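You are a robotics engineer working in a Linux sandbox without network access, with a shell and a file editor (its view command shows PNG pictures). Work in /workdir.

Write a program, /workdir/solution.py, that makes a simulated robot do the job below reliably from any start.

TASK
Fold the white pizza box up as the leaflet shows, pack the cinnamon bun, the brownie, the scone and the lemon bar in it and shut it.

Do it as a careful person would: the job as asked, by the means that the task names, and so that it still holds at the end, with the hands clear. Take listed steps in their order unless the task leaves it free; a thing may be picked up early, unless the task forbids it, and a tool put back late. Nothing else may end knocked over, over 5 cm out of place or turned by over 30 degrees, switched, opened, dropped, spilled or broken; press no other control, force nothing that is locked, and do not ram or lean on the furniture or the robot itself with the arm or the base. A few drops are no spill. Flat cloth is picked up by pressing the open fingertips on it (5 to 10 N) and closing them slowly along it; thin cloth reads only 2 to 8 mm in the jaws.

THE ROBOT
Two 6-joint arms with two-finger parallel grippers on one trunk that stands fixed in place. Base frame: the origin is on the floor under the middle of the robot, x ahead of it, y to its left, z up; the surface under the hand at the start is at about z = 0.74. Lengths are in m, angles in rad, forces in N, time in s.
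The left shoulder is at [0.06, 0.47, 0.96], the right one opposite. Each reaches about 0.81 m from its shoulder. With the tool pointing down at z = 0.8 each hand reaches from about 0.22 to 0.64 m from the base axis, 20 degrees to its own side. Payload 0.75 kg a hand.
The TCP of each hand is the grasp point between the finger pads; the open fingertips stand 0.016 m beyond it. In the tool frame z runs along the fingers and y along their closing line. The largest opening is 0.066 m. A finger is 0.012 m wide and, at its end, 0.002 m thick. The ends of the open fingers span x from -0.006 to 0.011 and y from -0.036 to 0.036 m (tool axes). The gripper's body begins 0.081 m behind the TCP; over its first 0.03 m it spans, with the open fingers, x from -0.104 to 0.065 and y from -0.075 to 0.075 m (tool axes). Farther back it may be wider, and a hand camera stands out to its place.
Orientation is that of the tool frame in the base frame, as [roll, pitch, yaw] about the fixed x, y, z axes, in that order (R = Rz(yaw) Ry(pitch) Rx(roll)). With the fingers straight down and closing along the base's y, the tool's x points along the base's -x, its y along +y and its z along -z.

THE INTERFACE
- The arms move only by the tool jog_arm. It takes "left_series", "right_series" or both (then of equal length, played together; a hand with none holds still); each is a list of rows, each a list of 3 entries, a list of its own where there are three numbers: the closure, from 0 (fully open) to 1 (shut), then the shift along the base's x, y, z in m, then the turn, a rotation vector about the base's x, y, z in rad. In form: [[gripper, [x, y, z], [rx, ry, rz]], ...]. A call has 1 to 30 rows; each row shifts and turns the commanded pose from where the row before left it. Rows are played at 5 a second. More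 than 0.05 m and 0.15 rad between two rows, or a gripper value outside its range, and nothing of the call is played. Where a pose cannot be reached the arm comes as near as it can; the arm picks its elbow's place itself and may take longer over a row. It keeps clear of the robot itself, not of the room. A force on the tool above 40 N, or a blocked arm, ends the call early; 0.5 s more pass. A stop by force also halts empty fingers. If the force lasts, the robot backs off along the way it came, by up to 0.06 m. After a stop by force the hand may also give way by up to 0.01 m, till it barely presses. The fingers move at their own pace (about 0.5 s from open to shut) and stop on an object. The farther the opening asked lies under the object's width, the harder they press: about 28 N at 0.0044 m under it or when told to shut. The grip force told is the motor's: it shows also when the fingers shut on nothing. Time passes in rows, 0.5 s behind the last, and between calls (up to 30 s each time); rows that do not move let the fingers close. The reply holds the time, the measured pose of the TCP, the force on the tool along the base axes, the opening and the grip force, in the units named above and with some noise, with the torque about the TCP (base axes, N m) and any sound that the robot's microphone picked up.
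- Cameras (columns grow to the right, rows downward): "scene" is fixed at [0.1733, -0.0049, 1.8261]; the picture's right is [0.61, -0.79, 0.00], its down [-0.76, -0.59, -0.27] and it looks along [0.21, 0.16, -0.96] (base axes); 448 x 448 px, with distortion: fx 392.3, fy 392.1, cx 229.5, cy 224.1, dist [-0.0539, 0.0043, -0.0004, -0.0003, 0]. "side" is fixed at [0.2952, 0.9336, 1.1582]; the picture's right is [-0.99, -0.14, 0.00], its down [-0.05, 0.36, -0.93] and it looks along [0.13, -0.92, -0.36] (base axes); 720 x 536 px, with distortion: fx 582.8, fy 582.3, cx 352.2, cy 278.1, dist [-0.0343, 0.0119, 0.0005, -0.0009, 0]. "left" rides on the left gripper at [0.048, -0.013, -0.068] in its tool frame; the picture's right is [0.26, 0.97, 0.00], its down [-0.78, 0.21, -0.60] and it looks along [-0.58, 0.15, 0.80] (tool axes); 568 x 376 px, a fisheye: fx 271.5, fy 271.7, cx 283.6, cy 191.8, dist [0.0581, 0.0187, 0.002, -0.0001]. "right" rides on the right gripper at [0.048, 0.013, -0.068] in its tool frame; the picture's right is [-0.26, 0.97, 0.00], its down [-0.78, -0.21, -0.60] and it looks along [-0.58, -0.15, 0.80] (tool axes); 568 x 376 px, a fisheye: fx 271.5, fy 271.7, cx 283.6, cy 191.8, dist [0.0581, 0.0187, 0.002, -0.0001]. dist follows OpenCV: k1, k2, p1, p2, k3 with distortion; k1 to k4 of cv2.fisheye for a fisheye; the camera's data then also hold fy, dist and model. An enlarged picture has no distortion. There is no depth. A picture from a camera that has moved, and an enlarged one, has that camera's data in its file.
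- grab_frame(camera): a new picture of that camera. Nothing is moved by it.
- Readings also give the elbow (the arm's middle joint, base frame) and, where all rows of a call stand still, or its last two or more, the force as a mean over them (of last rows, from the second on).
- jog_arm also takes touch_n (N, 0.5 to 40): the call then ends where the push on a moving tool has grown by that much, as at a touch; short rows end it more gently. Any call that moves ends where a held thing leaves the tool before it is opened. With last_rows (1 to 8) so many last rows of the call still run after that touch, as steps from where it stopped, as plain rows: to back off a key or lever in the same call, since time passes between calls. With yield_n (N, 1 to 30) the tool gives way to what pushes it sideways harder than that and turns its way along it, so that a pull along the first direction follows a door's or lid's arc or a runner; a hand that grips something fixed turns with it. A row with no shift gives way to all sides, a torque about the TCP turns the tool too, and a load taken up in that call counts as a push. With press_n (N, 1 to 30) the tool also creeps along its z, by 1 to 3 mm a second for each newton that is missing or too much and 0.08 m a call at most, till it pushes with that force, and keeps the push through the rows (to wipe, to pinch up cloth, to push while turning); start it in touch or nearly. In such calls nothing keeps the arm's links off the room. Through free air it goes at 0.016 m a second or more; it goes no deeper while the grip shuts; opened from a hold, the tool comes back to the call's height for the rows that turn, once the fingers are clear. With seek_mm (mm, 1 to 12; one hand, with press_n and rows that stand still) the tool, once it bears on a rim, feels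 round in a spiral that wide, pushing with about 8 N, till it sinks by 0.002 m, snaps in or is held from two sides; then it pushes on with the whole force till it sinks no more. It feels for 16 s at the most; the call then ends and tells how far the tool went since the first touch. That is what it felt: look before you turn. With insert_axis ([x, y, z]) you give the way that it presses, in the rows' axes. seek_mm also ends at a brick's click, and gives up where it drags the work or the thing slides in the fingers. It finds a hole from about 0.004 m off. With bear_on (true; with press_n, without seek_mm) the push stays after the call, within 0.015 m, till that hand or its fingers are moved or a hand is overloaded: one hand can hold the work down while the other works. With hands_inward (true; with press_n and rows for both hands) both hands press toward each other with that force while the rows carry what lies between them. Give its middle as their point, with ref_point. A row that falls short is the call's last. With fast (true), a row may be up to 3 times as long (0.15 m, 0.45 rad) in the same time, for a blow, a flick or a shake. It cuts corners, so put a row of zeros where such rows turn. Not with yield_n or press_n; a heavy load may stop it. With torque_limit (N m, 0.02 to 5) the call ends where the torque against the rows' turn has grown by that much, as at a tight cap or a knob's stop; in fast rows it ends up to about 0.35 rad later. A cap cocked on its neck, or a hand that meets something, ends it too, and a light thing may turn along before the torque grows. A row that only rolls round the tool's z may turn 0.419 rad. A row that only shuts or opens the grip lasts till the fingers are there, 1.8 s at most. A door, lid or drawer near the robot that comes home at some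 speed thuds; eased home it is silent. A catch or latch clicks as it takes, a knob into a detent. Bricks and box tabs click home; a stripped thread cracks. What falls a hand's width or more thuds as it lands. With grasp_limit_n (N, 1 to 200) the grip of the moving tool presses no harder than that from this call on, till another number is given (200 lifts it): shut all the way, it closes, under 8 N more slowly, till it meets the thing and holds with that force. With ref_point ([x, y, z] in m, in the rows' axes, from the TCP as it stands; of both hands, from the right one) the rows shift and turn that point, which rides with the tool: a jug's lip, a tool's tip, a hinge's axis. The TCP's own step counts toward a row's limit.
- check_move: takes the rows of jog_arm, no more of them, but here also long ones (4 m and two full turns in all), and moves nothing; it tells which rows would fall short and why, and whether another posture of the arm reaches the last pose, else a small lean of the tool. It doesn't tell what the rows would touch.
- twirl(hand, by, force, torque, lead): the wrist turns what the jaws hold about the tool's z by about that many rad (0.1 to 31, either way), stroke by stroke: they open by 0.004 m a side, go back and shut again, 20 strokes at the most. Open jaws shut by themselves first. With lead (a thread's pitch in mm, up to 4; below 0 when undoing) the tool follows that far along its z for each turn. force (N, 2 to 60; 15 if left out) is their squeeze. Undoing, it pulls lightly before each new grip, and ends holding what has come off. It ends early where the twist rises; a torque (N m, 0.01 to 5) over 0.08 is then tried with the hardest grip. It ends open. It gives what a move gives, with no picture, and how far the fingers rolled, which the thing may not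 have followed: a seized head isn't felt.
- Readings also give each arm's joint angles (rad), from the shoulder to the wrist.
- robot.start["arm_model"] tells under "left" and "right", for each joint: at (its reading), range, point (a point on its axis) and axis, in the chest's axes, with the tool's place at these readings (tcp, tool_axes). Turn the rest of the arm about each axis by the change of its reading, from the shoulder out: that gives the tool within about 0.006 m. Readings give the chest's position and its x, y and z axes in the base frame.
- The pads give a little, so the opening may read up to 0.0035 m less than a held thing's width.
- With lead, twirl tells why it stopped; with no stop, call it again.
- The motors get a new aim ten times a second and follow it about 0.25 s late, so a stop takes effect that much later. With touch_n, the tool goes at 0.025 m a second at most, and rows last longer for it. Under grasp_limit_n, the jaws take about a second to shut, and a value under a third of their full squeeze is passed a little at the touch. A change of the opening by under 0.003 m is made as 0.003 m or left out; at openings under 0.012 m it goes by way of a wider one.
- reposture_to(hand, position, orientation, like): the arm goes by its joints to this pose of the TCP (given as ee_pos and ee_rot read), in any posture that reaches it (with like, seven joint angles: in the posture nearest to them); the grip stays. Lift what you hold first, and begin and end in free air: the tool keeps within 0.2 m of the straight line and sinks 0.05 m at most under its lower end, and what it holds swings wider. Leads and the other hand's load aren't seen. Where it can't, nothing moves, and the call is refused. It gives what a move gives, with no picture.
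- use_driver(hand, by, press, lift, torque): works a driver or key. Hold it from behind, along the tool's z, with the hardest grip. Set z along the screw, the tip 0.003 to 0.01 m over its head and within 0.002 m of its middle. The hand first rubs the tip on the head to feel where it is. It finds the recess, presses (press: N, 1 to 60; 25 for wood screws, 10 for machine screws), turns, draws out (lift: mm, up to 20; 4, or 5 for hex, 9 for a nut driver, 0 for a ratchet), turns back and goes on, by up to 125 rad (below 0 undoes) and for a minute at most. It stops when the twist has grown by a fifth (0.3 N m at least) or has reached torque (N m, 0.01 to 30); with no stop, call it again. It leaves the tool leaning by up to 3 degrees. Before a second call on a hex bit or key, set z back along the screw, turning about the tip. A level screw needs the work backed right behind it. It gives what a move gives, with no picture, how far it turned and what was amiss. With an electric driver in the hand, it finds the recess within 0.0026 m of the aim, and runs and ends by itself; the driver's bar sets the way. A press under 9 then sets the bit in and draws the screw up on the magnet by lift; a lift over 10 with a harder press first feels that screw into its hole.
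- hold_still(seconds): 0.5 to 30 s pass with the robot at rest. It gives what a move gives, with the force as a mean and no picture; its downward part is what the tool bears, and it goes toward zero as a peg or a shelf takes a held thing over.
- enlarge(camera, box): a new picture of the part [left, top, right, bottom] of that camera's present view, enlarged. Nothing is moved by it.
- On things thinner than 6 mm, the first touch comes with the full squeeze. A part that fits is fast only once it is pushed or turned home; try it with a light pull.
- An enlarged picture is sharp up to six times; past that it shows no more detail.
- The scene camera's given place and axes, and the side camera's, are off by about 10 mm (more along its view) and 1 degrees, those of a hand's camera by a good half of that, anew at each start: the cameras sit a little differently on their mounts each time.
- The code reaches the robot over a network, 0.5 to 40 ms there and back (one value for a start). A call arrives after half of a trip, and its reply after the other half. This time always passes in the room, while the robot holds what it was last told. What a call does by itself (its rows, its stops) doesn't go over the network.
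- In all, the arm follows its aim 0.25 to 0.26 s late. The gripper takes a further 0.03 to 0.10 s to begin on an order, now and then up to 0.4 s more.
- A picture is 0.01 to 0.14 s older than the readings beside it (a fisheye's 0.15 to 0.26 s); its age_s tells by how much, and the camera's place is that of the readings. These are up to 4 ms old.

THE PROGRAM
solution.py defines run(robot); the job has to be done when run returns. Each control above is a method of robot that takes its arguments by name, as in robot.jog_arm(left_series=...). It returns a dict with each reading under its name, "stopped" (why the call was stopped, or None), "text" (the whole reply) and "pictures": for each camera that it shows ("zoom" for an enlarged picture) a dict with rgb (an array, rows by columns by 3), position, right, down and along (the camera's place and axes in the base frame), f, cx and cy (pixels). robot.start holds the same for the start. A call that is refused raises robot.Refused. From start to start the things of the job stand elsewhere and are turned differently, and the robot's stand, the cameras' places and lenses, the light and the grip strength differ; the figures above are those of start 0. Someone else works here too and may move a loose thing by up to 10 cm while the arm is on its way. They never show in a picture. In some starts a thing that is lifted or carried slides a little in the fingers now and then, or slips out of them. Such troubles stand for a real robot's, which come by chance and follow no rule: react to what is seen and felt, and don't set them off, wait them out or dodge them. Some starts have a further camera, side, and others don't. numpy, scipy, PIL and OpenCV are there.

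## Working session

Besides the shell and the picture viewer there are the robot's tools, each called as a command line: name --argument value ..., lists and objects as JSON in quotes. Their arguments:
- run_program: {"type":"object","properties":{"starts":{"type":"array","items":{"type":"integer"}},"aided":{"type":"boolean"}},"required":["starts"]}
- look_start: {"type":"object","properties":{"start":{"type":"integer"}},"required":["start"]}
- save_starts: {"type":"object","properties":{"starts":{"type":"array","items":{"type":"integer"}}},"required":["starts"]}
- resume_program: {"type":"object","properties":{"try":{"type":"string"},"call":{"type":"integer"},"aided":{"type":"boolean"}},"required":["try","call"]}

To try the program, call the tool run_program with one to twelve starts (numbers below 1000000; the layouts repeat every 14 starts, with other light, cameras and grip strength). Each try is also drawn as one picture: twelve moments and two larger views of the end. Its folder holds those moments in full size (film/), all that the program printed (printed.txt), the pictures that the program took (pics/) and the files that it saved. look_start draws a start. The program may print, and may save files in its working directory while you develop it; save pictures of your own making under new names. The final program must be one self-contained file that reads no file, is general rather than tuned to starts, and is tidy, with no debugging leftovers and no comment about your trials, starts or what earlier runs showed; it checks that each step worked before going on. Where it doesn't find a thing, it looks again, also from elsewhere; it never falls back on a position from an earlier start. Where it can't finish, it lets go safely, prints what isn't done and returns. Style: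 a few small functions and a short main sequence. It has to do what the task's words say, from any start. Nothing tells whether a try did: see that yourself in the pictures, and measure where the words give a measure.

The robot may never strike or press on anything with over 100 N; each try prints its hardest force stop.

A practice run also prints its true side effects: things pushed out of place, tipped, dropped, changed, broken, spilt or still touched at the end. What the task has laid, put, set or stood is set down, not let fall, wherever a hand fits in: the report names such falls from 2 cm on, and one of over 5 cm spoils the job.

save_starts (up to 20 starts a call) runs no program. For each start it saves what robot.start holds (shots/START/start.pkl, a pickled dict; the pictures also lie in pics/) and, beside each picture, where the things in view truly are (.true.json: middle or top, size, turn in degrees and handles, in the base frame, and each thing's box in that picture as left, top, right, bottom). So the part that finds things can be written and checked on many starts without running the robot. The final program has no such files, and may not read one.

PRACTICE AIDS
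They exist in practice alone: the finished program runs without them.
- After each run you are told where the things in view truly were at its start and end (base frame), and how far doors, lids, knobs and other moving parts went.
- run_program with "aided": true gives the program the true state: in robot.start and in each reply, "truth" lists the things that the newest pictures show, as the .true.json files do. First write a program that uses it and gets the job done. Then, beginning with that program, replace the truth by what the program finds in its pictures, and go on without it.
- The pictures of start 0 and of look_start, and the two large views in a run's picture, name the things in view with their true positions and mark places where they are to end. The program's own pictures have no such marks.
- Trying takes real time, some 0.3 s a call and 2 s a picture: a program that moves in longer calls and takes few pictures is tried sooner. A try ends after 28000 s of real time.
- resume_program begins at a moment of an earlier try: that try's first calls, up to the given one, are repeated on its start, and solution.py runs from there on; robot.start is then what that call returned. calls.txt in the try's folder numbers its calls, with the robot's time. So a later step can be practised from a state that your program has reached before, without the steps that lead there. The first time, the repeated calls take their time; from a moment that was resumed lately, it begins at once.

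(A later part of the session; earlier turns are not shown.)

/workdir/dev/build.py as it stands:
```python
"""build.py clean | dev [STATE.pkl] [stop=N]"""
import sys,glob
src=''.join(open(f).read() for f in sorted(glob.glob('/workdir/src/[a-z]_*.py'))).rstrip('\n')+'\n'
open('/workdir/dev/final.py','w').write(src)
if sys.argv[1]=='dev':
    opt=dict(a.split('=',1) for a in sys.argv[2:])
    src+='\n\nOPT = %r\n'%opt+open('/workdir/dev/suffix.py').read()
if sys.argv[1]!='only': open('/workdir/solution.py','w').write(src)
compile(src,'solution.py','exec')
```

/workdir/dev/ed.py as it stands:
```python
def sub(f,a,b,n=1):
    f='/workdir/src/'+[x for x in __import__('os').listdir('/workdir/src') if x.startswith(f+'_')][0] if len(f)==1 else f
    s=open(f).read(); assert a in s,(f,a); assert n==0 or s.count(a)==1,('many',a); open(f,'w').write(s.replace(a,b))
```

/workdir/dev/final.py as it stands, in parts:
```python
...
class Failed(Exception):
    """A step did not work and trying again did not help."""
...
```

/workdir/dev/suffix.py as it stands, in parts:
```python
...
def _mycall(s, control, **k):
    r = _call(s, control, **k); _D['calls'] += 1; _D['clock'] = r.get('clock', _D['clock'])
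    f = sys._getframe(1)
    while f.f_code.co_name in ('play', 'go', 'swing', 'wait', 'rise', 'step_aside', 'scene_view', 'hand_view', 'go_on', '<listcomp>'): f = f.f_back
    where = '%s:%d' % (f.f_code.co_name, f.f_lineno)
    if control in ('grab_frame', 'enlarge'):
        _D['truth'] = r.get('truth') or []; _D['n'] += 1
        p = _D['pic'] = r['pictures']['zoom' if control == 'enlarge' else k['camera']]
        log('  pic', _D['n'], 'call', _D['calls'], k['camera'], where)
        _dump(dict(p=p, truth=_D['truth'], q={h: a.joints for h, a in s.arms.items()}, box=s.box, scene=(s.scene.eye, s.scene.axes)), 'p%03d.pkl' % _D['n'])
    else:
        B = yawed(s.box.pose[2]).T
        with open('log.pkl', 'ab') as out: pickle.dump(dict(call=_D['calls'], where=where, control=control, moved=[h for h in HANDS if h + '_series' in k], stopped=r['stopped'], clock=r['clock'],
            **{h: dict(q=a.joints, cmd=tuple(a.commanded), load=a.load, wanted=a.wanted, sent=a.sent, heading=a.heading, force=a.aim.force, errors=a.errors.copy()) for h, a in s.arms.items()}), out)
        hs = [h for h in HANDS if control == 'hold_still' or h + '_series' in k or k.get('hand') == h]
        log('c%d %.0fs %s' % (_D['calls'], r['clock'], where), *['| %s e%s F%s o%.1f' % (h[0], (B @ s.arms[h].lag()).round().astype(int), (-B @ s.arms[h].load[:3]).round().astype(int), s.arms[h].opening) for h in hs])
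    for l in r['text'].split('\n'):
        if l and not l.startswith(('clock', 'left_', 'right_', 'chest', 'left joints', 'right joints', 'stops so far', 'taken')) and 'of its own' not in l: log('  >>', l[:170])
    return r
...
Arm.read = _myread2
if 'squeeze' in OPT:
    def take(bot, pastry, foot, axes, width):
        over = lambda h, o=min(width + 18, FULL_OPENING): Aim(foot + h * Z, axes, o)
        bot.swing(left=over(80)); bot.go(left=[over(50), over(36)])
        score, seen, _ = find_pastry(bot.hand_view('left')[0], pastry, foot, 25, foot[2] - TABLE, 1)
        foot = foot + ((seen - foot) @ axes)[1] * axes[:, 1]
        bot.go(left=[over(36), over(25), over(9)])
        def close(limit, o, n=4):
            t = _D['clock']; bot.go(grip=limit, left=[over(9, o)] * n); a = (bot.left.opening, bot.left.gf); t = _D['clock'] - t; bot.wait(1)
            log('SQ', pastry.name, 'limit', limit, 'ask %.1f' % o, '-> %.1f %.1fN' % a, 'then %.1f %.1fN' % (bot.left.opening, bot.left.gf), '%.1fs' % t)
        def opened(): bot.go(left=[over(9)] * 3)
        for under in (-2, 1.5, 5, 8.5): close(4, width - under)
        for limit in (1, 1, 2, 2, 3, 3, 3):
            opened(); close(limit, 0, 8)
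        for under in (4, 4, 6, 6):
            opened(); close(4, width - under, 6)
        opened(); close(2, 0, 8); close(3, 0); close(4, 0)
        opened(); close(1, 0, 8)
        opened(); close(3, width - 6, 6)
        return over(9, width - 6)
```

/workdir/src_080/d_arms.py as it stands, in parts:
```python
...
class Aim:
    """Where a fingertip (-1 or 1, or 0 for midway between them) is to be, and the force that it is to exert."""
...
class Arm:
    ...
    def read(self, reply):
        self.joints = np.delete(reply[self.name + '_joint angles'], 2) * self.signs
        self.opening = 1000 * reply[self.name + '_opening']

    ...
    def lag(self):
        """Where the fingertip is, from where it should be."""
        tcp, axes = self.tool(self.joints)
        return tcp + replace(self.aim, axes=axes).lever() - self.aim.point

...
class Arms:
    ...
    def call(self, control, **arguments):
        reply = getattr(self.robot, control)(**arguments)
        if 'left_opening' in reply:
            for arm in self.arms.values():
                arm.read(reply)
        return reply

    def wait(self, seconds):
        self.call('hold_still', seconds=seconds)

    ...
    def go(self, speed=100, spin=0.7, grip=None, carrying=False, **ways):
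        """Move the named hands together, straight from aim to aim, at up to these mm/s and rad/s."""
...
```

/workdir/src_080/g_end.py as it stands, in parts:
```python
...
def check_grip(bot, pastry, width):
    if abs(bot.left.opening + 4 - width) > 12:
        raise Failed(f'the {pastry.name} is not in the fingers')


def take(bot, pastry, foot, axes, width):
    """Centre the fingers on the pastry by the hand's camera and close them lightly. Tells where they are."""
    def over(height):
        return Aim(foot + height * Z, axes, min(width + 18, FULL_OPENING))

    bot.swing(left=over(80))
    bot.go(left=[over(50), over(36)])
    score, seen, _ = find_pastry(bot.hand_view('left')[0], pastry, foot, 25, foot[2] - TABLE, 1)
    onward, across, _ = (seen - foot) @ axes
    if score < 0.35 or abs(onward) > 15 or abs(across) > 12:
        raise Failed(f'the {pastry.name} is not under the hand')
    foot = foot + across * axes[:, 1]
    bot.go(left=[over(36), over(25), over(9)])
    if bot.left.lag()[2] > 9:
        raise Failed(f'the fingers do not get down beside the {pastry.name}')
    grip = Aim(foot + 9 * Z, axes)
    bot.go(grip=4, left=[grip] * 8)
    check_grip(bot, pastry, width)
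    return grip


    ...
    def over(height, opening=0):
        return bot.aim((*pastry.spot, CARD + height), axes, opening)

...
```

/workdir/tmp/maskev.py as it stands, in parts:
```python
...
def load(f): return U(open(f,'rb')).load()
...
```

```bash
cd /workdir && python3 - <<'EOF'
import sys; sys.path.insert(0,'/workdir/dev')
from ed import sub
sub('src/d_arms.py', "        self.call('hold_still', seconds=seconds)", "        return self.call('hold_still', seconds=seconds)")
sub('src/g_end.py', '''def take(bot, pastry, foot, axes, width):
''', '''def close_lightly(bot, pastry, beside, width):
    """The fingers overshoot on soft things, so keep the limit low, and close anew where the hold comes out weak."""
    grip = replace(beside, opening=0)
    for limit in (2, 2, 2, 2, 3, 4):
        bot.go(grip=limit, left=[beside] + [grip] * 8)
        check_grip(bot, pastry, width)
        if np.mean([bot.wait(0.5)['left_grip_force'] for _ in range(3)]) > 1.8:
            return grip
    raise Failed(f'the {pastry.name} is not held firmly')


def take(bot, pastry, foot, axes, width):
''')
sub('src/g_end.py', '''    grip = Aim(foot + 9 * Z, axes)
    bot.go(grip=4, left=[grip] * 8)
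    check_grip(bot, pastry, width)
    return grip
''', '''    return close_lightly(bot, pastry, over(9), width)
''')
s=open('dev/suffix.py').read()
s=s[:s.index("if 'squeeze' in OPT:")]
s=s.replace("'| %s e%s F%s o%.1f' % (h[0], (B @ s.arms[h].lag()).round().astype(int), (-B @ s.arms[h].load[:3]).round().astype(int), s.arms[h].opening)", "'| %s e%s F%s o%.1f g%.1f' % (h[0], (B @ s.arms[h].lag()).round().astype(int), (-B @ s.arms[h].load[:3]).round().astype(int), s.arms[h].opening, getattr(s.arms[h], 'gf', 0))")
open('dev/suffix.py','w').write(s)
EOF
python3 dev/build.py dev state=/workdir/runs/070_start54/job19.state stop=23
```

```text
(no output)
```

resume_program --try "070_start54" --call 397

```text
start 54: the program ran to its end; ended at 933 s after 95 calls; force stops 0; side effects: none; picture: runs/098_start54/film.png
truly, at the start (base frame, m): white pizza box middle [0.332, -0.161, 0.741], turned 153.0 degrees; cinnamon bun middle [0.471, 0.129, 0.762], turned -150.0 degrees; white pizza box inside top [0.331, -0.163, 0.743], turned 153.0 degrees; brownie middle [0.549, 0.171, 0.761], turned -144.0 degrees; scone middle [0.596, 0.092, 0.763], turned -130.0 degrees; lemon bar middle [0.518, 0.049, 0.76], turned -65.0 degrees; white pizza box front wall middle [0.38, -0.065, 0.741], turned to -0.0 degrees (shut 90.0, open 0.0); white pizza box right side middle [0.241, -0.115, 0.741], turned to -0.0 degrees (shut 90.0, open 0.0); white pizza box wall top middle [0.393, -0.04, 0.741], turned to -0.0 degrees (shut 90.0, open 0.0); white pizza box right front ear middle [0.289, -0.019, 0.741], turned to -0.0 degrees (shut 90.0, open 0.0); white pizza box left side middle [0.423, -0.207, 0.741], turned to -0.0 degrees (shut 90.0, open 0.0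); white pizza box inner wall middle [0.406, -0.014, 0.741], turned to 0.0 degrees (shut 90.0, open 0.0); white pizza box left front ear middle [0.471, -0.112, 0.741], turned to -0.0 degrees (shut 90.0, open 0.0); white pizza box back wall middle [0.283, -0.257, 0.741], turned to -0.0 degrees (shut 90.0, open 0.0); white pizza box right back ear middle [0.192, -0.21, 0.741], turned to 0.0 degrees (shut 90.0, open 0.0); white pizza box left back ear middle [0.374, -0.302, 0.741], turned to 0.0 degrees (shut 90.0, open 0.0)
truly, at the end (base frame, m): white pizza box middle [0.371, -0.033, 0.741], turned -180.0 degrees; cinnamon bun middle [0.344, -0.079, 0.755], turned 166.0 degrees; white pizza box inside top [0.371, -0.035, 0.743], turned -180.0 degrees; brownie middle [0.34, -0.011, 0.754], turned -179.0 degrees; scone middle [0.399, -0.007, 0.757], turned 175.0 degrees; lemon bar middle [0.404, -0.073, 0.753], turned -89.0 degrees; white pizza box lid flap middle [0.372, -0.256, 0.904], turned to 56.3 degrees (shut 90.0, open 0.0); white pizza box right lid wing middle [0.302, -0.196, 0.845], turned to 94.0 degrees (shut 90.0, open 0.0); white pizza box lid middle [0.372, -0.208, 0.829], turned to 7.1 degrees (shut 90.0, open 0.0); white pizza box left lid wing middle [0.443, -0.195, 0.845], turned to 92.0 degrees (shut 90.0, open 0.0); white pizza box right back ear middle [0.323, -0.111, 0.767], turned to 90.0 degrees (shut 90.0, open 0.0); white pizza box back wall middle [0.372, -0.135, 0.758], turned to 39.0 degrees (shut 90.0, open 0.0)
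truly, parts that move: white pizza box front wall turns from 90 (shut) to 0 (open) degrees: -0 at the start, -0 to 91.7 on the way, 89.5 at the end; white pizza box right side turns from 90 (shut) to 0 (open) degrees: -0 at the start, -0 to 154.7 on the way, 89.1 at the end; white pizza box wall top turns from 90 (shut) to 0 (open) degrees: -0 at the start, -0.1 to 96 on the way, 81.1 at the end; white pizza box right front ear turns from 90 (shut) to 0 (open) degrees: -0 at the start, -58.4 to 155.5 on the way, 89.6 at the end; white pizza box left side turns from 90 (shut) to 0 (open) degrees: -0 at the start, -0 to 158 on the way, 88.8 at the end; white pizza box inner wall turns from 90 (shut) to 0 (open) degrees: 0 at the start, 0 to 111.2 on the way, 98 at the end; white pizza box left front ear turns from 90 (shut) to 0 (open) degrees: -0 at the start, -68.4 to 157.1 on the way, 89.6 at the end; white pizza box back wall turns from 90 (shut) to 0 (open) degrees: -0 at the start, -2.2 to 40.7 on the way, 39 at the end
stopped as asked
```

```bash
cd /workdir && grep "JOB\|close_lightly\|carry\|!!\|>>" runs/098_start54/trace.txt | sed 's/e\[[^]]*\] F\[[^]]*\]//g; s/| r.*//' | cut -c1-110 | awk '{printf "%s; ", $0} /JOB/{print ""}'
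```

```text
JOB 19 pack the cinnamon bun call 397 0s; 
c413 820s close_lightly:1560 | l  o45.1 g3.1; c414 821s close_lightly:1562 | l  o45.1 g2.1 ; c415 822s close_lightly:1562 | l  o45.1 g1.9 ; c416 823s close_lightly:1562 | l  o45.1 g2.3 ; c417 826s carry:1591 | l  o45.1 g2.3; c419 827s carry:1596 | l  o45.1 g2.6; c420 828s carry:1597 | l  o45.1 g2.4; c421 831s carry:1603 | l  o61.1 g0.0; JOB 20 pack the lemon bar call 425 836s; 
c434 850s close_lightly:1560 | l  o37.2 g3.2; c435 851s close_lightly:1562 | l  o37.2 g3.2 ; c436 852s close_lightly:1562 | l  o37.2 g3.2 ; c437 853s close_lightly:1562 | l  o37.2 g3.2 ; c438 856s carry:1591 | l  o37.2 g3.3; c440 858s carry:1596 | l  o37.2 g3.2; c441 859s carry:1597 | l  o37.2 g3.7; c442 862s carry:1603 | l  o45.2 g0.0; JOB 21 pack the brownie call 446 866s; 
c455 879s close_lightly:1560 | l  o41.4 g3.5; c456 880s close_lightly:1562 | l  o41.4 g3.0 ; c457 881s close_lightly:1562 | l  o41.4 g2.9 ; c458 882s close_lightly:1562 | l  o41.4 g3.5 ; c459 885s carry:1591 | l  o41.4 g3.2; c461 888s carry:1596 | l  o41.4 g2.7; c462 889s carry:1597 | l  o41.4 g2.9; c463 891s carry:1603 | l  o55.4 g0.1; JOB 22 pack the scone call 467 895s; 
c476 909s close_lightly:1560 | l  o44.8 g1.8; c477 910s close_lightly:1562 | l  o44.8 g1.4 ; c478 911s close_lightly:1562 | l  o44.8 g1.3 ; c479 912s close_lightly:1562 | l  o44.8 g1.7 ; c480 917s close_lightly:1560 | l  o42.2 g3.8; c481 918s close_lightly:1562 | l  o42.4 g3.4 ; c482 919s close_lightly:1562 | l  o42.4 g3.1 ; c483 920s close_lightly:1562 | l  o42.4 g3.2 ; c484 923s carry:1591 | l  o42.4 g3.0; c486 925s carry:1596 | l  o42.4 g4.1; c487 926s carry:1597 | l  o42.4 g3.7; c488 928s carry:1603 | l  o56.4 g0.1; 
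```

```bash
cd /workdir && python3 dev/build.py clean && md5sum solution.py && wc -l solution.py && diff tmp/solution_080.py solution.py; cp solution.py tmp/solution_099.py; rm -rf src_099; cp -r src src_099; awk 'length>120' solution.py | wc -l
```

```text
23c27371fcfb7d147730f043eb7c8acf  solution.py
1787 solution.py
613c613
<         self.call('hold_still', seconds=seconds)
---
>         return self.call('hold_still', seconds=seconds)
1555a1556,1566
> def close_lightly(bot, pastry, beside, width):
>     """The fingers overshoot on soft things, so keep the limit low, and close anew where the hold comes out weak."""
>     grip = replace(beside, opening=0)
>     for limit in (2, 2, 2, 2, 3, 4):
>         bot.go(grip=limit, left=[beside] + [grip] * 8)
>         check_grip(bot, pastry, width)
>         if np.mean([bot.wait(0.5)['left_grip_force'] for _ in range(3)]) > 1.8:
>             return grip
>     raise Failed(f'the {pastry.name} is not held firmly')
> 
> 
1571,1574c1582
<     grip = Aim(foot + 9 * Z, axes)
<     bot.go(grip=4, left=[grip] * 8)
<     check_grip(bot, pastry, width)
<     return grip
---
>     return close_lightly(bot, pastry, over(9), width)
0
```

run_program --starts '[182,183,184,185,186,187,188]'

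```text
start 182: the program ran to its end; ended at 963 s after 506 calls; force stops 0; side effects: none; picture: runs/099_start182/film.png
truly, at the start (base frame, m): white pizza box middle [0.433, -0.027, 0.741], turned 160.0 degrees; cinnamon bun middle [0.441, 0.375, 0.762], turned 114.0 degrees; white pizza box inside top [0.433, -0.029, 0.743], turned 160.0 degrees; brownie middle [0.475, 0.293, 0.761], turned 120.0 degrees; scone middle [0.392, 0.254, 0.763], turned 134.0 degrees; lemon bar middle [0.356, 0.336, 0.76], turned -161.0 degrees; white pizza box right side middle [0.337, 0.007, 0.741], turned to -0.0 degrees (shut 90.0, open 0.0); white pizza box right back ear middle [0.302, -0.093, 0.741], turned to 0.0 degrees (shut 90.0, open 0.0); white pizza box back wall middle [0.397, -0.128, 0.741], turned to -0.0 degrees (shut 90.0, open 0.0); white pizza box right front ear middle [0.374, 0.108, 0.741], turned to -0.0 degrees (shut 90.0, open 0.0); white pizza box front wall middle [0.47, 0.074, 0.741], turned to -0.0 degrees (shut 90.0, open 0.0); bun board middle [0.416, 0.315, 0.745], turned -66.0 degrees; white pizza box wall top middle [0.479, 0.101, 0.741], turned to -0.0 degrees (shut 90.0, open 0.0); white pizza box left side middle [0.53, -0.062, 0.741], turned to -0.0 degrees (shut 90.0, open 0.0); white pizza box right lid wing middle [0.276, -0.197, 0.741], turned to 0.0 degrees (shut 90.0, open 0.0); white pizza box left back ear middle [0.494, -0.162, 0.741], turned to 0.0 degrees (shut 90.0, open 0.0)
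truly, at the end (base frame, m): white pizza box middle [0.378, 0.025, 0.741], turned -178.0 degrees; cinnamon bun middle [0.352, -0.016, 0.755], turned 40.0 degrees; white pizza box inside top [0.378, 0.024, 0.743], turned -178.0 degrees; brownie middle [0.345, 0.048, 0.754], turned 93.0 degrees; scone middle [0.405, 0.053, 0.757], turned 78.0 degrees; lemon bar middle [0.412, -0.009, 0.753], turned 92.0 degrees; bun board middle [0.416, 0.315, 0.745], turned -66.0 degrees; white pizza box wall top middle [0.376, 0.104, 0.793], turned to 85.1 degrees (shut 90.0, open 0.0)
truly, parts that move: white pizza box right side turns from 90 (shut) to 0 (open) degrees: -0 at the start, -0 to 153.8 on the way, 89.5 at the end; white pizza box right back ear turns from 90 (shut) to 0 (open) degrees: 0 at the start, -55.2 to 154.3 on the way, 89.6 at the end; white pizza box back wall turns from 90 (shut) to 0 (open) degrees: -0 at the start, -1.9 to 90.5 on the way, 87.6 at the end; white pizza box right front ear turns from 90 (shut) to 0 (open) degrees: -0 at the start, -55.3 to 155.2 on the way, 89.6 at the end; white pizza box front wall turns from 90 (shut) to 0 (open) degrees: -0 at the start, -0 to 90.6 on the way, 89.5 at the end; white pizza box wall top turns from 90 (shut) to 0 (open) degrees: -0 at the start, -0.1 to 97.4 on the way, 85.1 at the end; white pizza box left side turns from 90 (shut) to 0 (open) degrees: -0 at the start, -0 to 154.2 on the way, 89.5 at the end; white pizza box right lid wing turns from 90 (shut) to 0 (open) degrees: 0 at the start, 0 to 152.7 on the way, 90 at the end
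The box is folded, packed and shut.

start 183: the program ran to its end; ended at 922 s after 487 calls; force stops 0; side effects: none; picture: runs/099_start183/film.png
truly, at the start (base frame, m): white pizza box middle [0.39, 0.006, 0.741], turned 180.0 degrees; cinnamon bun middle [0.442, 0.301, 0.762], turned 17.0 degrees; white pizza box inside top [0.39, 0.004, 0.743], turned 180.0 degrees; brownie middle [0.356, 0.277, 0.761], turned 23.0 degrees; scone middle [0.328, 0.365, 0.763], turned 37.0 degrees; lemon bar middle [0.414, 0.39, 0.76], turned 102.0 degrees; bun board middle [0.385, 0.333, 0.745], turned -163.0 degrees; white pizza box right side middle [0.287, 0.006, 0.741], turned to -0.0 degrees (shut 90.0, open 0.0); white pizza box right back ear middle [0.287, -0.101, 0.741], turned to 0.0 degrees (shut 90.0, open 0.0); white pizza box right front ear middle [0.288, 0.114, 0.741], turned to -0.0 degrees (shut 90.0, open 0.0); white pizza box back wall middle [0.389, -0.101, 0.741], turned to -0.0 degrees (shut 90.0, open 0.0); white pizza box front wall middle [0.39, 0.113, 0.741], turned to -0.0 degrees (shut 90.0, open 0.0); white pizza box wall top middle [0.39, 0.142, 0.741], turned to -0.0 degrees (shut 90.0, open 0.0); towel middle [0.618, 0.485, 0.756], its own corners [[0.672, 0.586, 0.745], [0.535, 0.564, 0.742], [0.542, 0.367, 0.743], [0.694, 0.416, 0.741]], 26% lying open; white pizza box right lid wing middle [0.298, -0.206, 0.741], turned to 0.0 degrees (shut 90.0, open 0.0); white pizza box left side middle [0.492, 0.006, 0.741], turned to -0.0 degrees (shut 90.0, open 0.0)
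truly, at the end (base frame, m): white pizza box middle [0.378, 0.021, 0.741], turned -179.0 degrees; cinnamon bun middle [0.353, -0.023, 0.755], turned 1.0 degrees; white pizza box inside top [0.378, 0.019, 0.743], turned -179.0 degrees; brownie middle [0.345, 0.041, 0.754], turned 2.0 degrees; scone middle [0.407, 0.045, 0.757], turned -32.0 degrees; lemon bar middle [0.411, -0.019, 0.753], turned 91.0 degrees; bun board middle [0.385, 0.333, 0.745], turned -163.0 degrees
truly, parts that move: white pizza box right side turns from 90 (shut) to 0 (open) degrees: -0 at the start, -0 to 153.6 on the way, 89.6 at the end; white pizza box right back ear turns from 90 (shut) to 0 (open) degrees: 0 at the start, -54.7 to 154.5 on the way, 89.5 at the end; white pizza box right front ear turns from 90 (shut) to 0 (open) degrees: -0 at the start, -54.7 to 156.6 on the way, 89.6 at the end; white pizza box back wall turns from 90 (shut) to 0 (open) degrees: -0 at the start, -1.8 to 90.5 on the way, 87.7 at the end; white pizza box front wall turns from 90 (shut) to 0 (open) degrees: -0 at the start, -0 to 91.8 on the way, 89.5 at the end; white pizza box wall top turns from 90 (shut) to 0 (open) degrees: -0 at the start, -0.2 to 96.3 on the way, 83.7 at the end; white pizza box right lid wing turns from 90 (shut) to 0 (open) degrees: 0 at the start, 0 to 157.7 on the way, 92.6 at the end; white pizza box left side turns from 90 (shut) to 0 (open) degrees: -0 at the start, -0 to 149.1 on the way, 89.6 at the end
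The box is folded, packed and shut.

start 184: the program ran to its end; ended at 969 s after 504 calls; force stops 0; side effects: none; picture: runs/099_start184/film.png
truly, at the start (base frame, m): white pizza box middle [0.418, -0.05, 0.741], turned 150.0 degrees; cinnamon bun middle [0.378, 0.405, 0.762], turned 90.0 degrees; white pizza box inside top [0.417, -0.051, 0.743], turned 150.0 degrees; brownie middle [0.376, 0.316, 0.761], turned 96.0 degrees; scone middle [0.284, 0.315, 0.763], turned 110.0 degrees; lemon bar middle [0.285, 0.404, 0.76], turned 175.0 degrees; white pizza box right side middle [0.329, 0.002, 0.741], turned to -0.0 degrees (shut 90.0, open 0.0); white pizza box right front ear middle [0.384, 0.094, 0.741], turned to -0.0 degrees (shut 90.0, open 0.0); white pizza box right back ear middle [0.275, -0.09, 0.741], turned to 0.0 degrees (shut 90.0, open 0.0); bun board middle [0.331, 0.36, 0.745], turned -90.0 degrees; towel middle [0.518, 0.535, 0.756], its own corners [[0.572, 0.636, 0.745], [0.435, 0.614, 0.742], [0.442, 0.417, 0.743], [0.594, 0.466, 0.741]], 26% lying open; white pizza box front wall middle [0.472, 0.043, 0.741], turned to -0.0 degrees (shut 90.0, open 0.0); white pizza box back wall middle [0.363, -0.143, 0.741], turned to -0.0 degrees (shut 90.0, open 0.0); white pizza box wall top middle [0.486, 0.067, 0.741], turned to -0.0 degrees (shut 90.0, open 0.0); white pizza box inner wall middle [0.501, 0.092, 0.741], turned to 0.0 degrees (shut 90.0, open 0.0); white pizza box right lid wing middle [0.231, -0.187, 0.741], turned to 0.0 degrees (shut 90.0, open 0.0)
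truly, at the end (base frame, m): white pizza box middle [0.393, 0.017, 0.741], turned 179.0 degrees; cinnamon bun middle [0.363, -0.028, 0.755], turned -17.0 degrees; white pizza box inside top [0.393, 0.015, 0.743], turned 179.0 degrees; brownie middle [0.361, 0.043, 0.754], turned 0.0 degrees; scone middle [0.423, 0.04, 0.756], turned 53.0 degrees; lemon bar middle [0.424, -0.023, 0.753], turned 89.0 degrees; bun board middle [0.331, 0.36, 0.745], turned -90.0 degrees; towel middle [0.518, 0.535, 0.756], its own corners [[0.572, 0.636, 0.745], [0.435, 0.614, 0.742], [0.442, 0.417, 0.743], [0.594, 0.466, 0.741]], 26% lying open
truly, parts that move: white pizza box right side turns from 90 (shut) to 0 (open) degrees: -0 at the start, -0 to 150.1 on the way, 89.6 at the end; white pizza box right front ear turns from 90 (shut) to 0 (open) degrees: -0 at the start, -41.8 to 154.9 on the way, 89.6 at the end; white pizza box right back ear turns from 90 (shut) to 0 (open) degrees: 0 at the start, -41.8 to 153.8 on the way, 89.8 at the end; white pizza box front wall turns from 90 (shut) to 0 (open) degrees: -0 at the start, -0 to 91.4 on the way, 89.6 at the end; white pizza box back wall turns from 90 (shut) to 0 (open) degrees: -0 at the start, -2 to 90.5 on the way, 87.7 at the end; white pizza box wall top turns from 90 (shut) to 0 (open) degrees: -0 at the start, -0.2 to 93.7 on the way, 81.6 at the end; white pizza box inner wall turns from 90 (shut) to 0 (open) degrees: 0 at the start, -0.1 to 110.4 on the way, 98.8 at the end; white pizza box right lid wing turns from 90 (shut) to 0 (open) degrees: 0 at the start, 0 to 154.4 on the way, 91 at the end
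The box is folded, packed and shut.

start 185: the program ran to its end; ended at 961 s after 509 calls; force stops 0; side effects: none; picture: runs/099_start185/film.png
truly, at the start (base frame, m): white pizza box middle [0.4, -0.003, 0.741], turned -151.0 degrees; cinnamon bun middle [0.485, 0.324, 0.762], turned 89.0 degrees; white pizza box inside top [0.401, -0.004, 0.743], turned -151.0 degrees; brownie middle [0.481, 0.235, 0.761], turned 95.0 degrees; scone middle [0.389, 0.236, 0.763], turned 109.0 degrees; lemon bar middle [0.392, 0.325, 0.76], turned 174.0 degrees; white pizza box right front ear middle [0.258, 0.041, 0.741], turned to -0.0 degrees (shut 90.0, open 0.0); white pizza box right side middle [0.311, -0.053, 0.741], turned to -0.0 degrees (shut 90.0, open 0.0); white pizza box front wall middle [0.348, 0.091, 0.741], turned to -0.0 degrees (shut 90.0, open 0.0); white pizza box wall top middle [0.333, 0.116, 0.741], turned to -0.0 degrees (shut 90.0, open 0.0); bun board middle [0.437, 0.28, 0.745], turned -91.0 degrees; white pizza box inner wall middle [0.319, 0.141, 0.741], turned to -0.0 degrees (shut 90.0, open 0.0); white pizza box right back ear middle [0.363, -0.146, 0.741], turned to 0.0 degrees (shut 90.0, open 0.0); white pizza box back wall middle [0.453, -0.096, 0.741], turned to -0.0 degrees (shut 90.0, open 0.0); white pizza box left front ear middle [0.436, 0.141, 0.741], turned to -0.0 degrees (shut 90.0, open 0.0); white pizza box left side middle [0.489, 0.047, 0.741], turned to -0.0 degrees (shut 90.0, open 0.0)
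truly, at the end (base frame, m): white pizza box middle [0.391, 0.021, 0.741], turned -179.0 degrees; cinnamon bun middle [0.363, -0.025, 0.755], turned -8.0 degrees; white pizza box inside top [0.391, 0.019, 0.743], turned -179.0 degrees; brownie middle [0.359, 0.045, 0.754], turned 1.0 degrees; scone middle [0.42, 0.047, 0.757], turned 55.0 degrees; lemon bar middle [0.425, -0.016, 0.753], turned 91.0 degrees; bun board middle [0.437, 0.28, 0.745], turned -91.0 degrees
truly, parts that move: white pizza box right front ear turns from 90 (shut) to 0 (open) degrees: -0 at the start, -52.8 to 157.2 on the way, 89.6 at the end; white pizza box right side turns from 90 (shut) to 0 (open) degrees: -0 at the start, -0 to 153.1 on the way, 89.5 at the end; white pizza box front wall turns from 90 (shut) to 0 (open) degrees: -0 at the start, -0 to 91.4 on the way, 89.5 at the end; white pizza box wall top turns from 90 (shut) to 0 (open) degrees: -0 at the start, -0.2 to 96.6 on the way, 89.1 at the end; white pizza box inner wall turns from 90 (shut) to 0 (open) degrees: -0 at the start, -0 to 109.7 on the way, 91.3 at the end; white pizza box right back ear turns from 90 (shut) to 0 (open) degrees: 0 at the start, -52.8 to 154.3 on the way, 89.7 at the end; white pizza box back wall turns from 90 (shut) to 0 (open) degrees: -0 at the start, -1.9 to 90.5 on the way, 87.6 at the end; white pizza box left front ear turns from 90 (shut) to 0 (open) degrees: -0 at the start, -33.1 to 155 on the way, 89.6 at the end
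The box is folded, packed and shut.

start 186: the program ran to its end; ended at 298 s after 218 calls; force stops 0; side effects: none; picture: runs/099_start186/film.png
truly, at the start (base frame, m): white pizza box middle [0.369, -0.051, 0.741], turned -174.0 degrees; cinnamon bun middle [0.473, 0.325, 0.762], turned 91.0 degrees; white pizza box inside top [0.369, -0.053, 0.743], turned -174.0 degrees; brownie middle [0.473, 0.236, 0.761], turned 97.0 degrees; scone middle [0.381, 0.233, 0.763], turned 111.0 degrees; lemon bar middle [0.38, 0.322, 0.76], turned 176.0 degrees; white pizza box right front ear middle [0.256, 0.044, 0.741], turned to -0.0 degrees (shut 90.0, open 0.0); white pizza box right side middle [0.268, -0.063, 0.741], turned to -0.0 degrees (shut 90.0, open 0.0); white pizza box front wall middle [0.357, 0.055, 0.741], turned to -0.0 degrees (shut 90.0, open 0.0); white pizza box wall top middle [0.354, 0.084, 0.741], turned to -0.0 degrees (shut 90.0, open 0.0); white pizza box inner wall middle [0.351, 0.112, 0.741], turned to 0.0 degrees (shut 90.0, open 0.0); white pizza box left front ear middle [0.459, 0.067, 0.741], turned to -0.0 degrees (shut 90.0, open 0.0); white pizza box right back ear middle [0.28, -0.169, 0.741], turned to 0.0 degrees (shut 90.0, open 0.0); white pizza box left side middle [0.471, -0.04, 0.741], turned to -0.0 degrees (shut 90.0, open 0.0); bun board middle [0.427, 0.279, 0.745], turned -89.0 degrees; white pizza box back wall middle [0.381, -0.158, 0.741], turned to -0.0 degrees (shut 90.0, open 0.0)
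truly, at the end (base frame, m): white pizza box middle [0.406, -0.145, 0.742], turned 180.0 degrees; cinnamon bun middle [0.473, 0.325, 0.762], turned 91.0 degrees; white pizza box inside top [0.406, -0.146, 0.743], turned 180.0 degrees; brownie middle [0.473, 0.236, 0.761], turned 97.0 degrees; scone middle [0.381, 0.233, 0.763], turned 111.0 degrees; lemon bar middle [0.38, 0.322, 0.76], turned 176.0 degrees; white pizza box right lid wing middle [0.314, -0.357, 0.742], turned to 0.0 degrees (shut 90.0, open 0.0); white pizza box lid flap middle [0.406, -0.451, 0.741], turned to 0.0 degrees (shut 90.0, open 0.0); white pizza box lid middle [0.406, -0.354, 0.741], turned to 0.0 degrees (shut 90.0, open 0.0); white pizza box right back ear middle [0.304, -0.251, 0.742], turned to 0.0 degrees (shut 90.0, open 0.0); bun board middle [0.427, 0.279, 0.745], turned -89.0 degrees; white pizza box back wall middle [0.406, -0.252, 0.741], turned to -0.0 degrees (shut 90.0, open 0.0); white pizza box left lid wing middle [0.498, -0.357, 0.742], turned to 0.0 degrees (shut 90.0, open 0.0); white pizza box right side middle [0.304, -0.144, 0.742], turned to 0.0 degrees (shut 90.0, open 0.0)
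truly, parts that move: white pizza box right front ear turns from 90 (shut) to 0 (open) degrees: -0 at the start, -0 to -0 on the way, 0 at the end; white pizza box right side turns from 90 (shut) to 0 (open) degrees: -0 at the start, -0 to -0 on the way, 0 at the end; white pizza box front wall turns from 90 (shut) to 0 (open) degrees: -0 at the start, -0 to -0 on the way, 0 at the end; white pizza box wall top turns from 90 (shut) to 0 (open) degrees: -0 at the start, -0.1 to -0 on the way, -0 at the end; white pizza box inner wall turns from 90 (shut) to 0 (open) degrees: 0 at the start, 0 to 0.1 on the way, 0 at the end; white pizza box left front ear turns from 90 (shut) to 0 (open) degrees: -0 at the start, -0 to -0 on the way, 0 at the end; white pizza box right back ear turns from 90 (shut) to 0 (open) degrees: 0 at the start, 0 to 0 on the way, 0 at the end; white pizza box left side turns from 90 (shut) to 0 (open) degrees: -0 at the start, -0 to -0 on the way, 0 at the end
Could not calibrate the arms yet.
Could not calibrate the arms yet.
Could not calibrate the arms yet.
Could not calibrate the arms yet.
Could not calibrate the arms yet.
Not done: calibrate the arms; place the blank; fold the near side wall; fold the far side wall; fold the far back ear; fold the near back ear; fold the far front ear; fold the near front ear; raise the front wall; roll the front wall over; raise the back wall; turn the far wing in; turn the near wing in; turn the flap in; crease the far wing; crease the near wing; stand the lid up; pack the cinnamon bun; pack the lemon bar; pack the brownie; pack the scone; shut the lid; put the board back

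start 187: the program ran to its end; ended at 951 s after 496 calls; force stops 0; side effects: none; picture: runs/099_start187/film.png
truly, at the start (base frame, m): white pizza box middle [0.471, -0.064, 0.741], turned -162.0 degrees; cinnamon bun middle [0.458, 0.333, 0.762], turned 99.0 degrees; white pizza box inside top [0.471, -0.066, 0.743], turned -162.0 degrees; brownie middle [0.47, 0.245, 0.761], turned 105.0 degrees; scone middle [0.379, 0.229, 0.763], turned 119.0 degrees; lemon bar middle [0.366, 0.317, 0.76], turned -176.0 degrees; white pizza box right front ear middle [0.34, 0.006, 0.741], turned to -0.0 degrees (shut 90.0, open 0.0); white pizza box right side middle [0.374, -0.096, 0.741], turned to -0.0 degrees (shut 90.0, open 0.0); white pizza box front wall middle [0.437, 0.038, 0.741], turned to -0.0 degrees (shut 90.0, open 0.0); white pizza box wall top middle [0.428, 0.065, 0.741], turned to -0.0 degrees (shut 90.0, open 0.0); white pizza box inner wall middle [0.419, 0.092, 0.741], turned to 0.0 degrees (shut 90.0, open 0.0); bun board middle [0.419, 0.281, 0.745], turned -81.0 degrees; white pizza box left front ear middle [0.534, 0.07, 0.741], turned to -0.0 degrees (shut 90.0, open 0.0); white pizza box right back ear middle [0.408, -0.198, 0.741], turned to 0.0 degrees (shut 90.0, open 0.0); white pizza box left side middle [0.568, -0.032, 0.741], turned to -0.0 degrees (shut 90.0, open 0.0); white pizza box back wall middle [0.505, -0.166, 0.741], turned to -0.0 degrees (shut 90.0, open 0.0)
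truly, at the end (base frame, m): white pizza box middle [0.383, 0.018, 0.741], turned 179.0 degrees; cinnamon bun middle [0.357, -0.027, 0.755], turned 4.0 degrees; white pizza box inside top [0.383, 0.016, 0.743], turned 179.0 degrees; brownie middle [0.351, 0.042, 0.754], turned 2.0 degrees; scone middle [0.413, 0.042, 0.757], turned 74.0 degrees; lemon bar middle [0.415, -0.021, 0.753], turned 90.0 degrees; bun board middle [0.419, 0.281, 0.745], turned -81.0 degrees
truly, parts that move: white pizza box right front ear turns from 90 (shut) to 0 (open) degrees: -0 at the start, -52.4 to 155.4 on the way, 89.6 at the end; white pizza box right side turns from 90 (shut) to 0 (open) degrees: -0 at the start, -0 to 152.9 on the way, 89.6 at the end; white pizza box front wall turns from 90 (shut) to 0 (open) degrees: -0 at the start, -0 to 91.3 on the way, 89.5 at the end; white pizza box wall top turns from 90 (shut) to 0 (open) degrees: -0 at the start, -0.2 to 97.6 on the way, 83.6 at the end; white pizza box inner wall turns from 90 (shut) to 0 (open) degrees: 0 at the start, 0 to 109.7 on the way, 96.9 at the end; white pizza box left front ear turns from 90 (shut) to 0 (open) degrees: -0 at the start, -40.6 to 156.3 on the way, 89.6 at the end; white pizza box right back ear turns from 90 (shut) to 0 (open) degrees: 0 at the start, -52.4 to 153.1 on the way, 89.6 at the end; white pizza box left side turns from 90 (shut) to 0 (open) degrees: -0 at the start, -0 to 150 on the way, 89.6 at the end
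The box is folded, packed and shut.

start 188: the program ran to its end; ended at 981 s after 525 calls; force stops 0; side effects: none; picture: runs/099_start188/film.png
truly, at the start (base frame, m): white pizza box middle [0.449, -0.088, 0.741], turned 157.0 degrees; cinnamon bun middle [0.328, 0.352, 0.762], turned -176.0 degrees; white pizza box inside top [0.448, -0.09, 0.743], turned 157.0 degrees; brownie middle [0.417, 0.355, 0.761], turned -170.0 degrees; scone middle [0.424, 0.264, 0.763], turned -156.0 degrees; lemon bar middle [0.335, 0.259, 0.76], turned -91.0 degrees; white pizza box right side middle [0.355, -0.048, 0.741], turned to -0.0 degrees (shut 90.0, open 0.0); white pizza box right front ear middle [0.397, 0.05, 0.741], turned to -0.0 degrees (shut 90.0, open 0.0); white pizza box right back ear middle [0.313, -0.147, 0.741], turned to 0.0 degrees (shut 90.0, open 0.0); white pizza box front wall middle [0.491, 0.01, 0.741], turned to -0.0 degrees (shut 90.0, open 0.0); white pizza box wall top middle [0.503, 0.037, 0.741], turned to -0.0 degrees (shut 90.0, open 0.0); white pizza box back wall middle [0.407, -0.187, 0.741], turned to -0.0 degrees (shut 90.0, open 0.0); bun board middle [0.376, 0.308, 0.745], turned 4.0 degrees; white pizza box inner wall middle [0.514, 0.063, 0.741], turned to 0.0 degrees (shut 90.0, open 0.0); white pizza box left side middle [0.543, -0.129, 0.741], turned to -0.0 degrees (shut 90.0, open 0.0); white pizza box right lid wing middle [0.281, -0.248, 0.741], turned to 0.0 degrees (shut 90.0, open 0.0)
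truly, at the end (base frame, m): white pizza box middle [0.378, 0.02, 0.741], turned -178.0 degrees; cinnamon bun middle [0.354, -0.023, 0.755], turned 143.0 degrees; white pizza box inside top [0.378, 0.019, 0.743], turned -178.0 degrees; brownie middle [0.343, 0.039, 0.754], turned 94.0 degrees; scone middle [0.406, 0.047, 0.757], turned 144.0 degrees; lemon bar middle [0.414, -0.019, 0.753], turned -89.0 degrees; bun board middle [0.376, 0.308, 0.745], turned 4.0 degrees
truly, parts that move: white pizza box right side turns from 90 (shut) to 0 (open) degrees: -0 at the start, -0 to 157.1 on the way, 90.2 at the end; white pizza box right front ear turns from 90 (shut) to 0 (open) degrees: -0 at the start, -66.1 to 156.4 on the way, 89.6 at the end; white pizza box right back ear turns from 90 (shut) to 0 (open) degrees: 0 at the start, -66.1 to 153 on the way, 89.5 at the end; white pizza box front wall turns from 90 (shut) to 0 (open) degrees: -0 at the start, -0 to 91.5 on the way, 89.5 at the end; white pizza box wall top turns from 90 (shut) to 0 (open) degrees: -0 at the start, -0.2 to 97.7 on the way, 87.1 at the end; white pizza box back wall turns from 90 (shut) to 0 (open) degrees: -0 at the start, -1.8 to 90.5 on the way, 87.7 at the end; white pizza box inner wall turns from 90 (shut) to 0 (open) degrees: 0 at the start, 0 to 109.8 on the way, 93.4 at the end; white pizza box left side turns from 90 (shut) to 0 (open) degrees: -0 at the start, -0 to 148.4 on the way, 89.6 at the end
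The box is folded, packed and shut.
```

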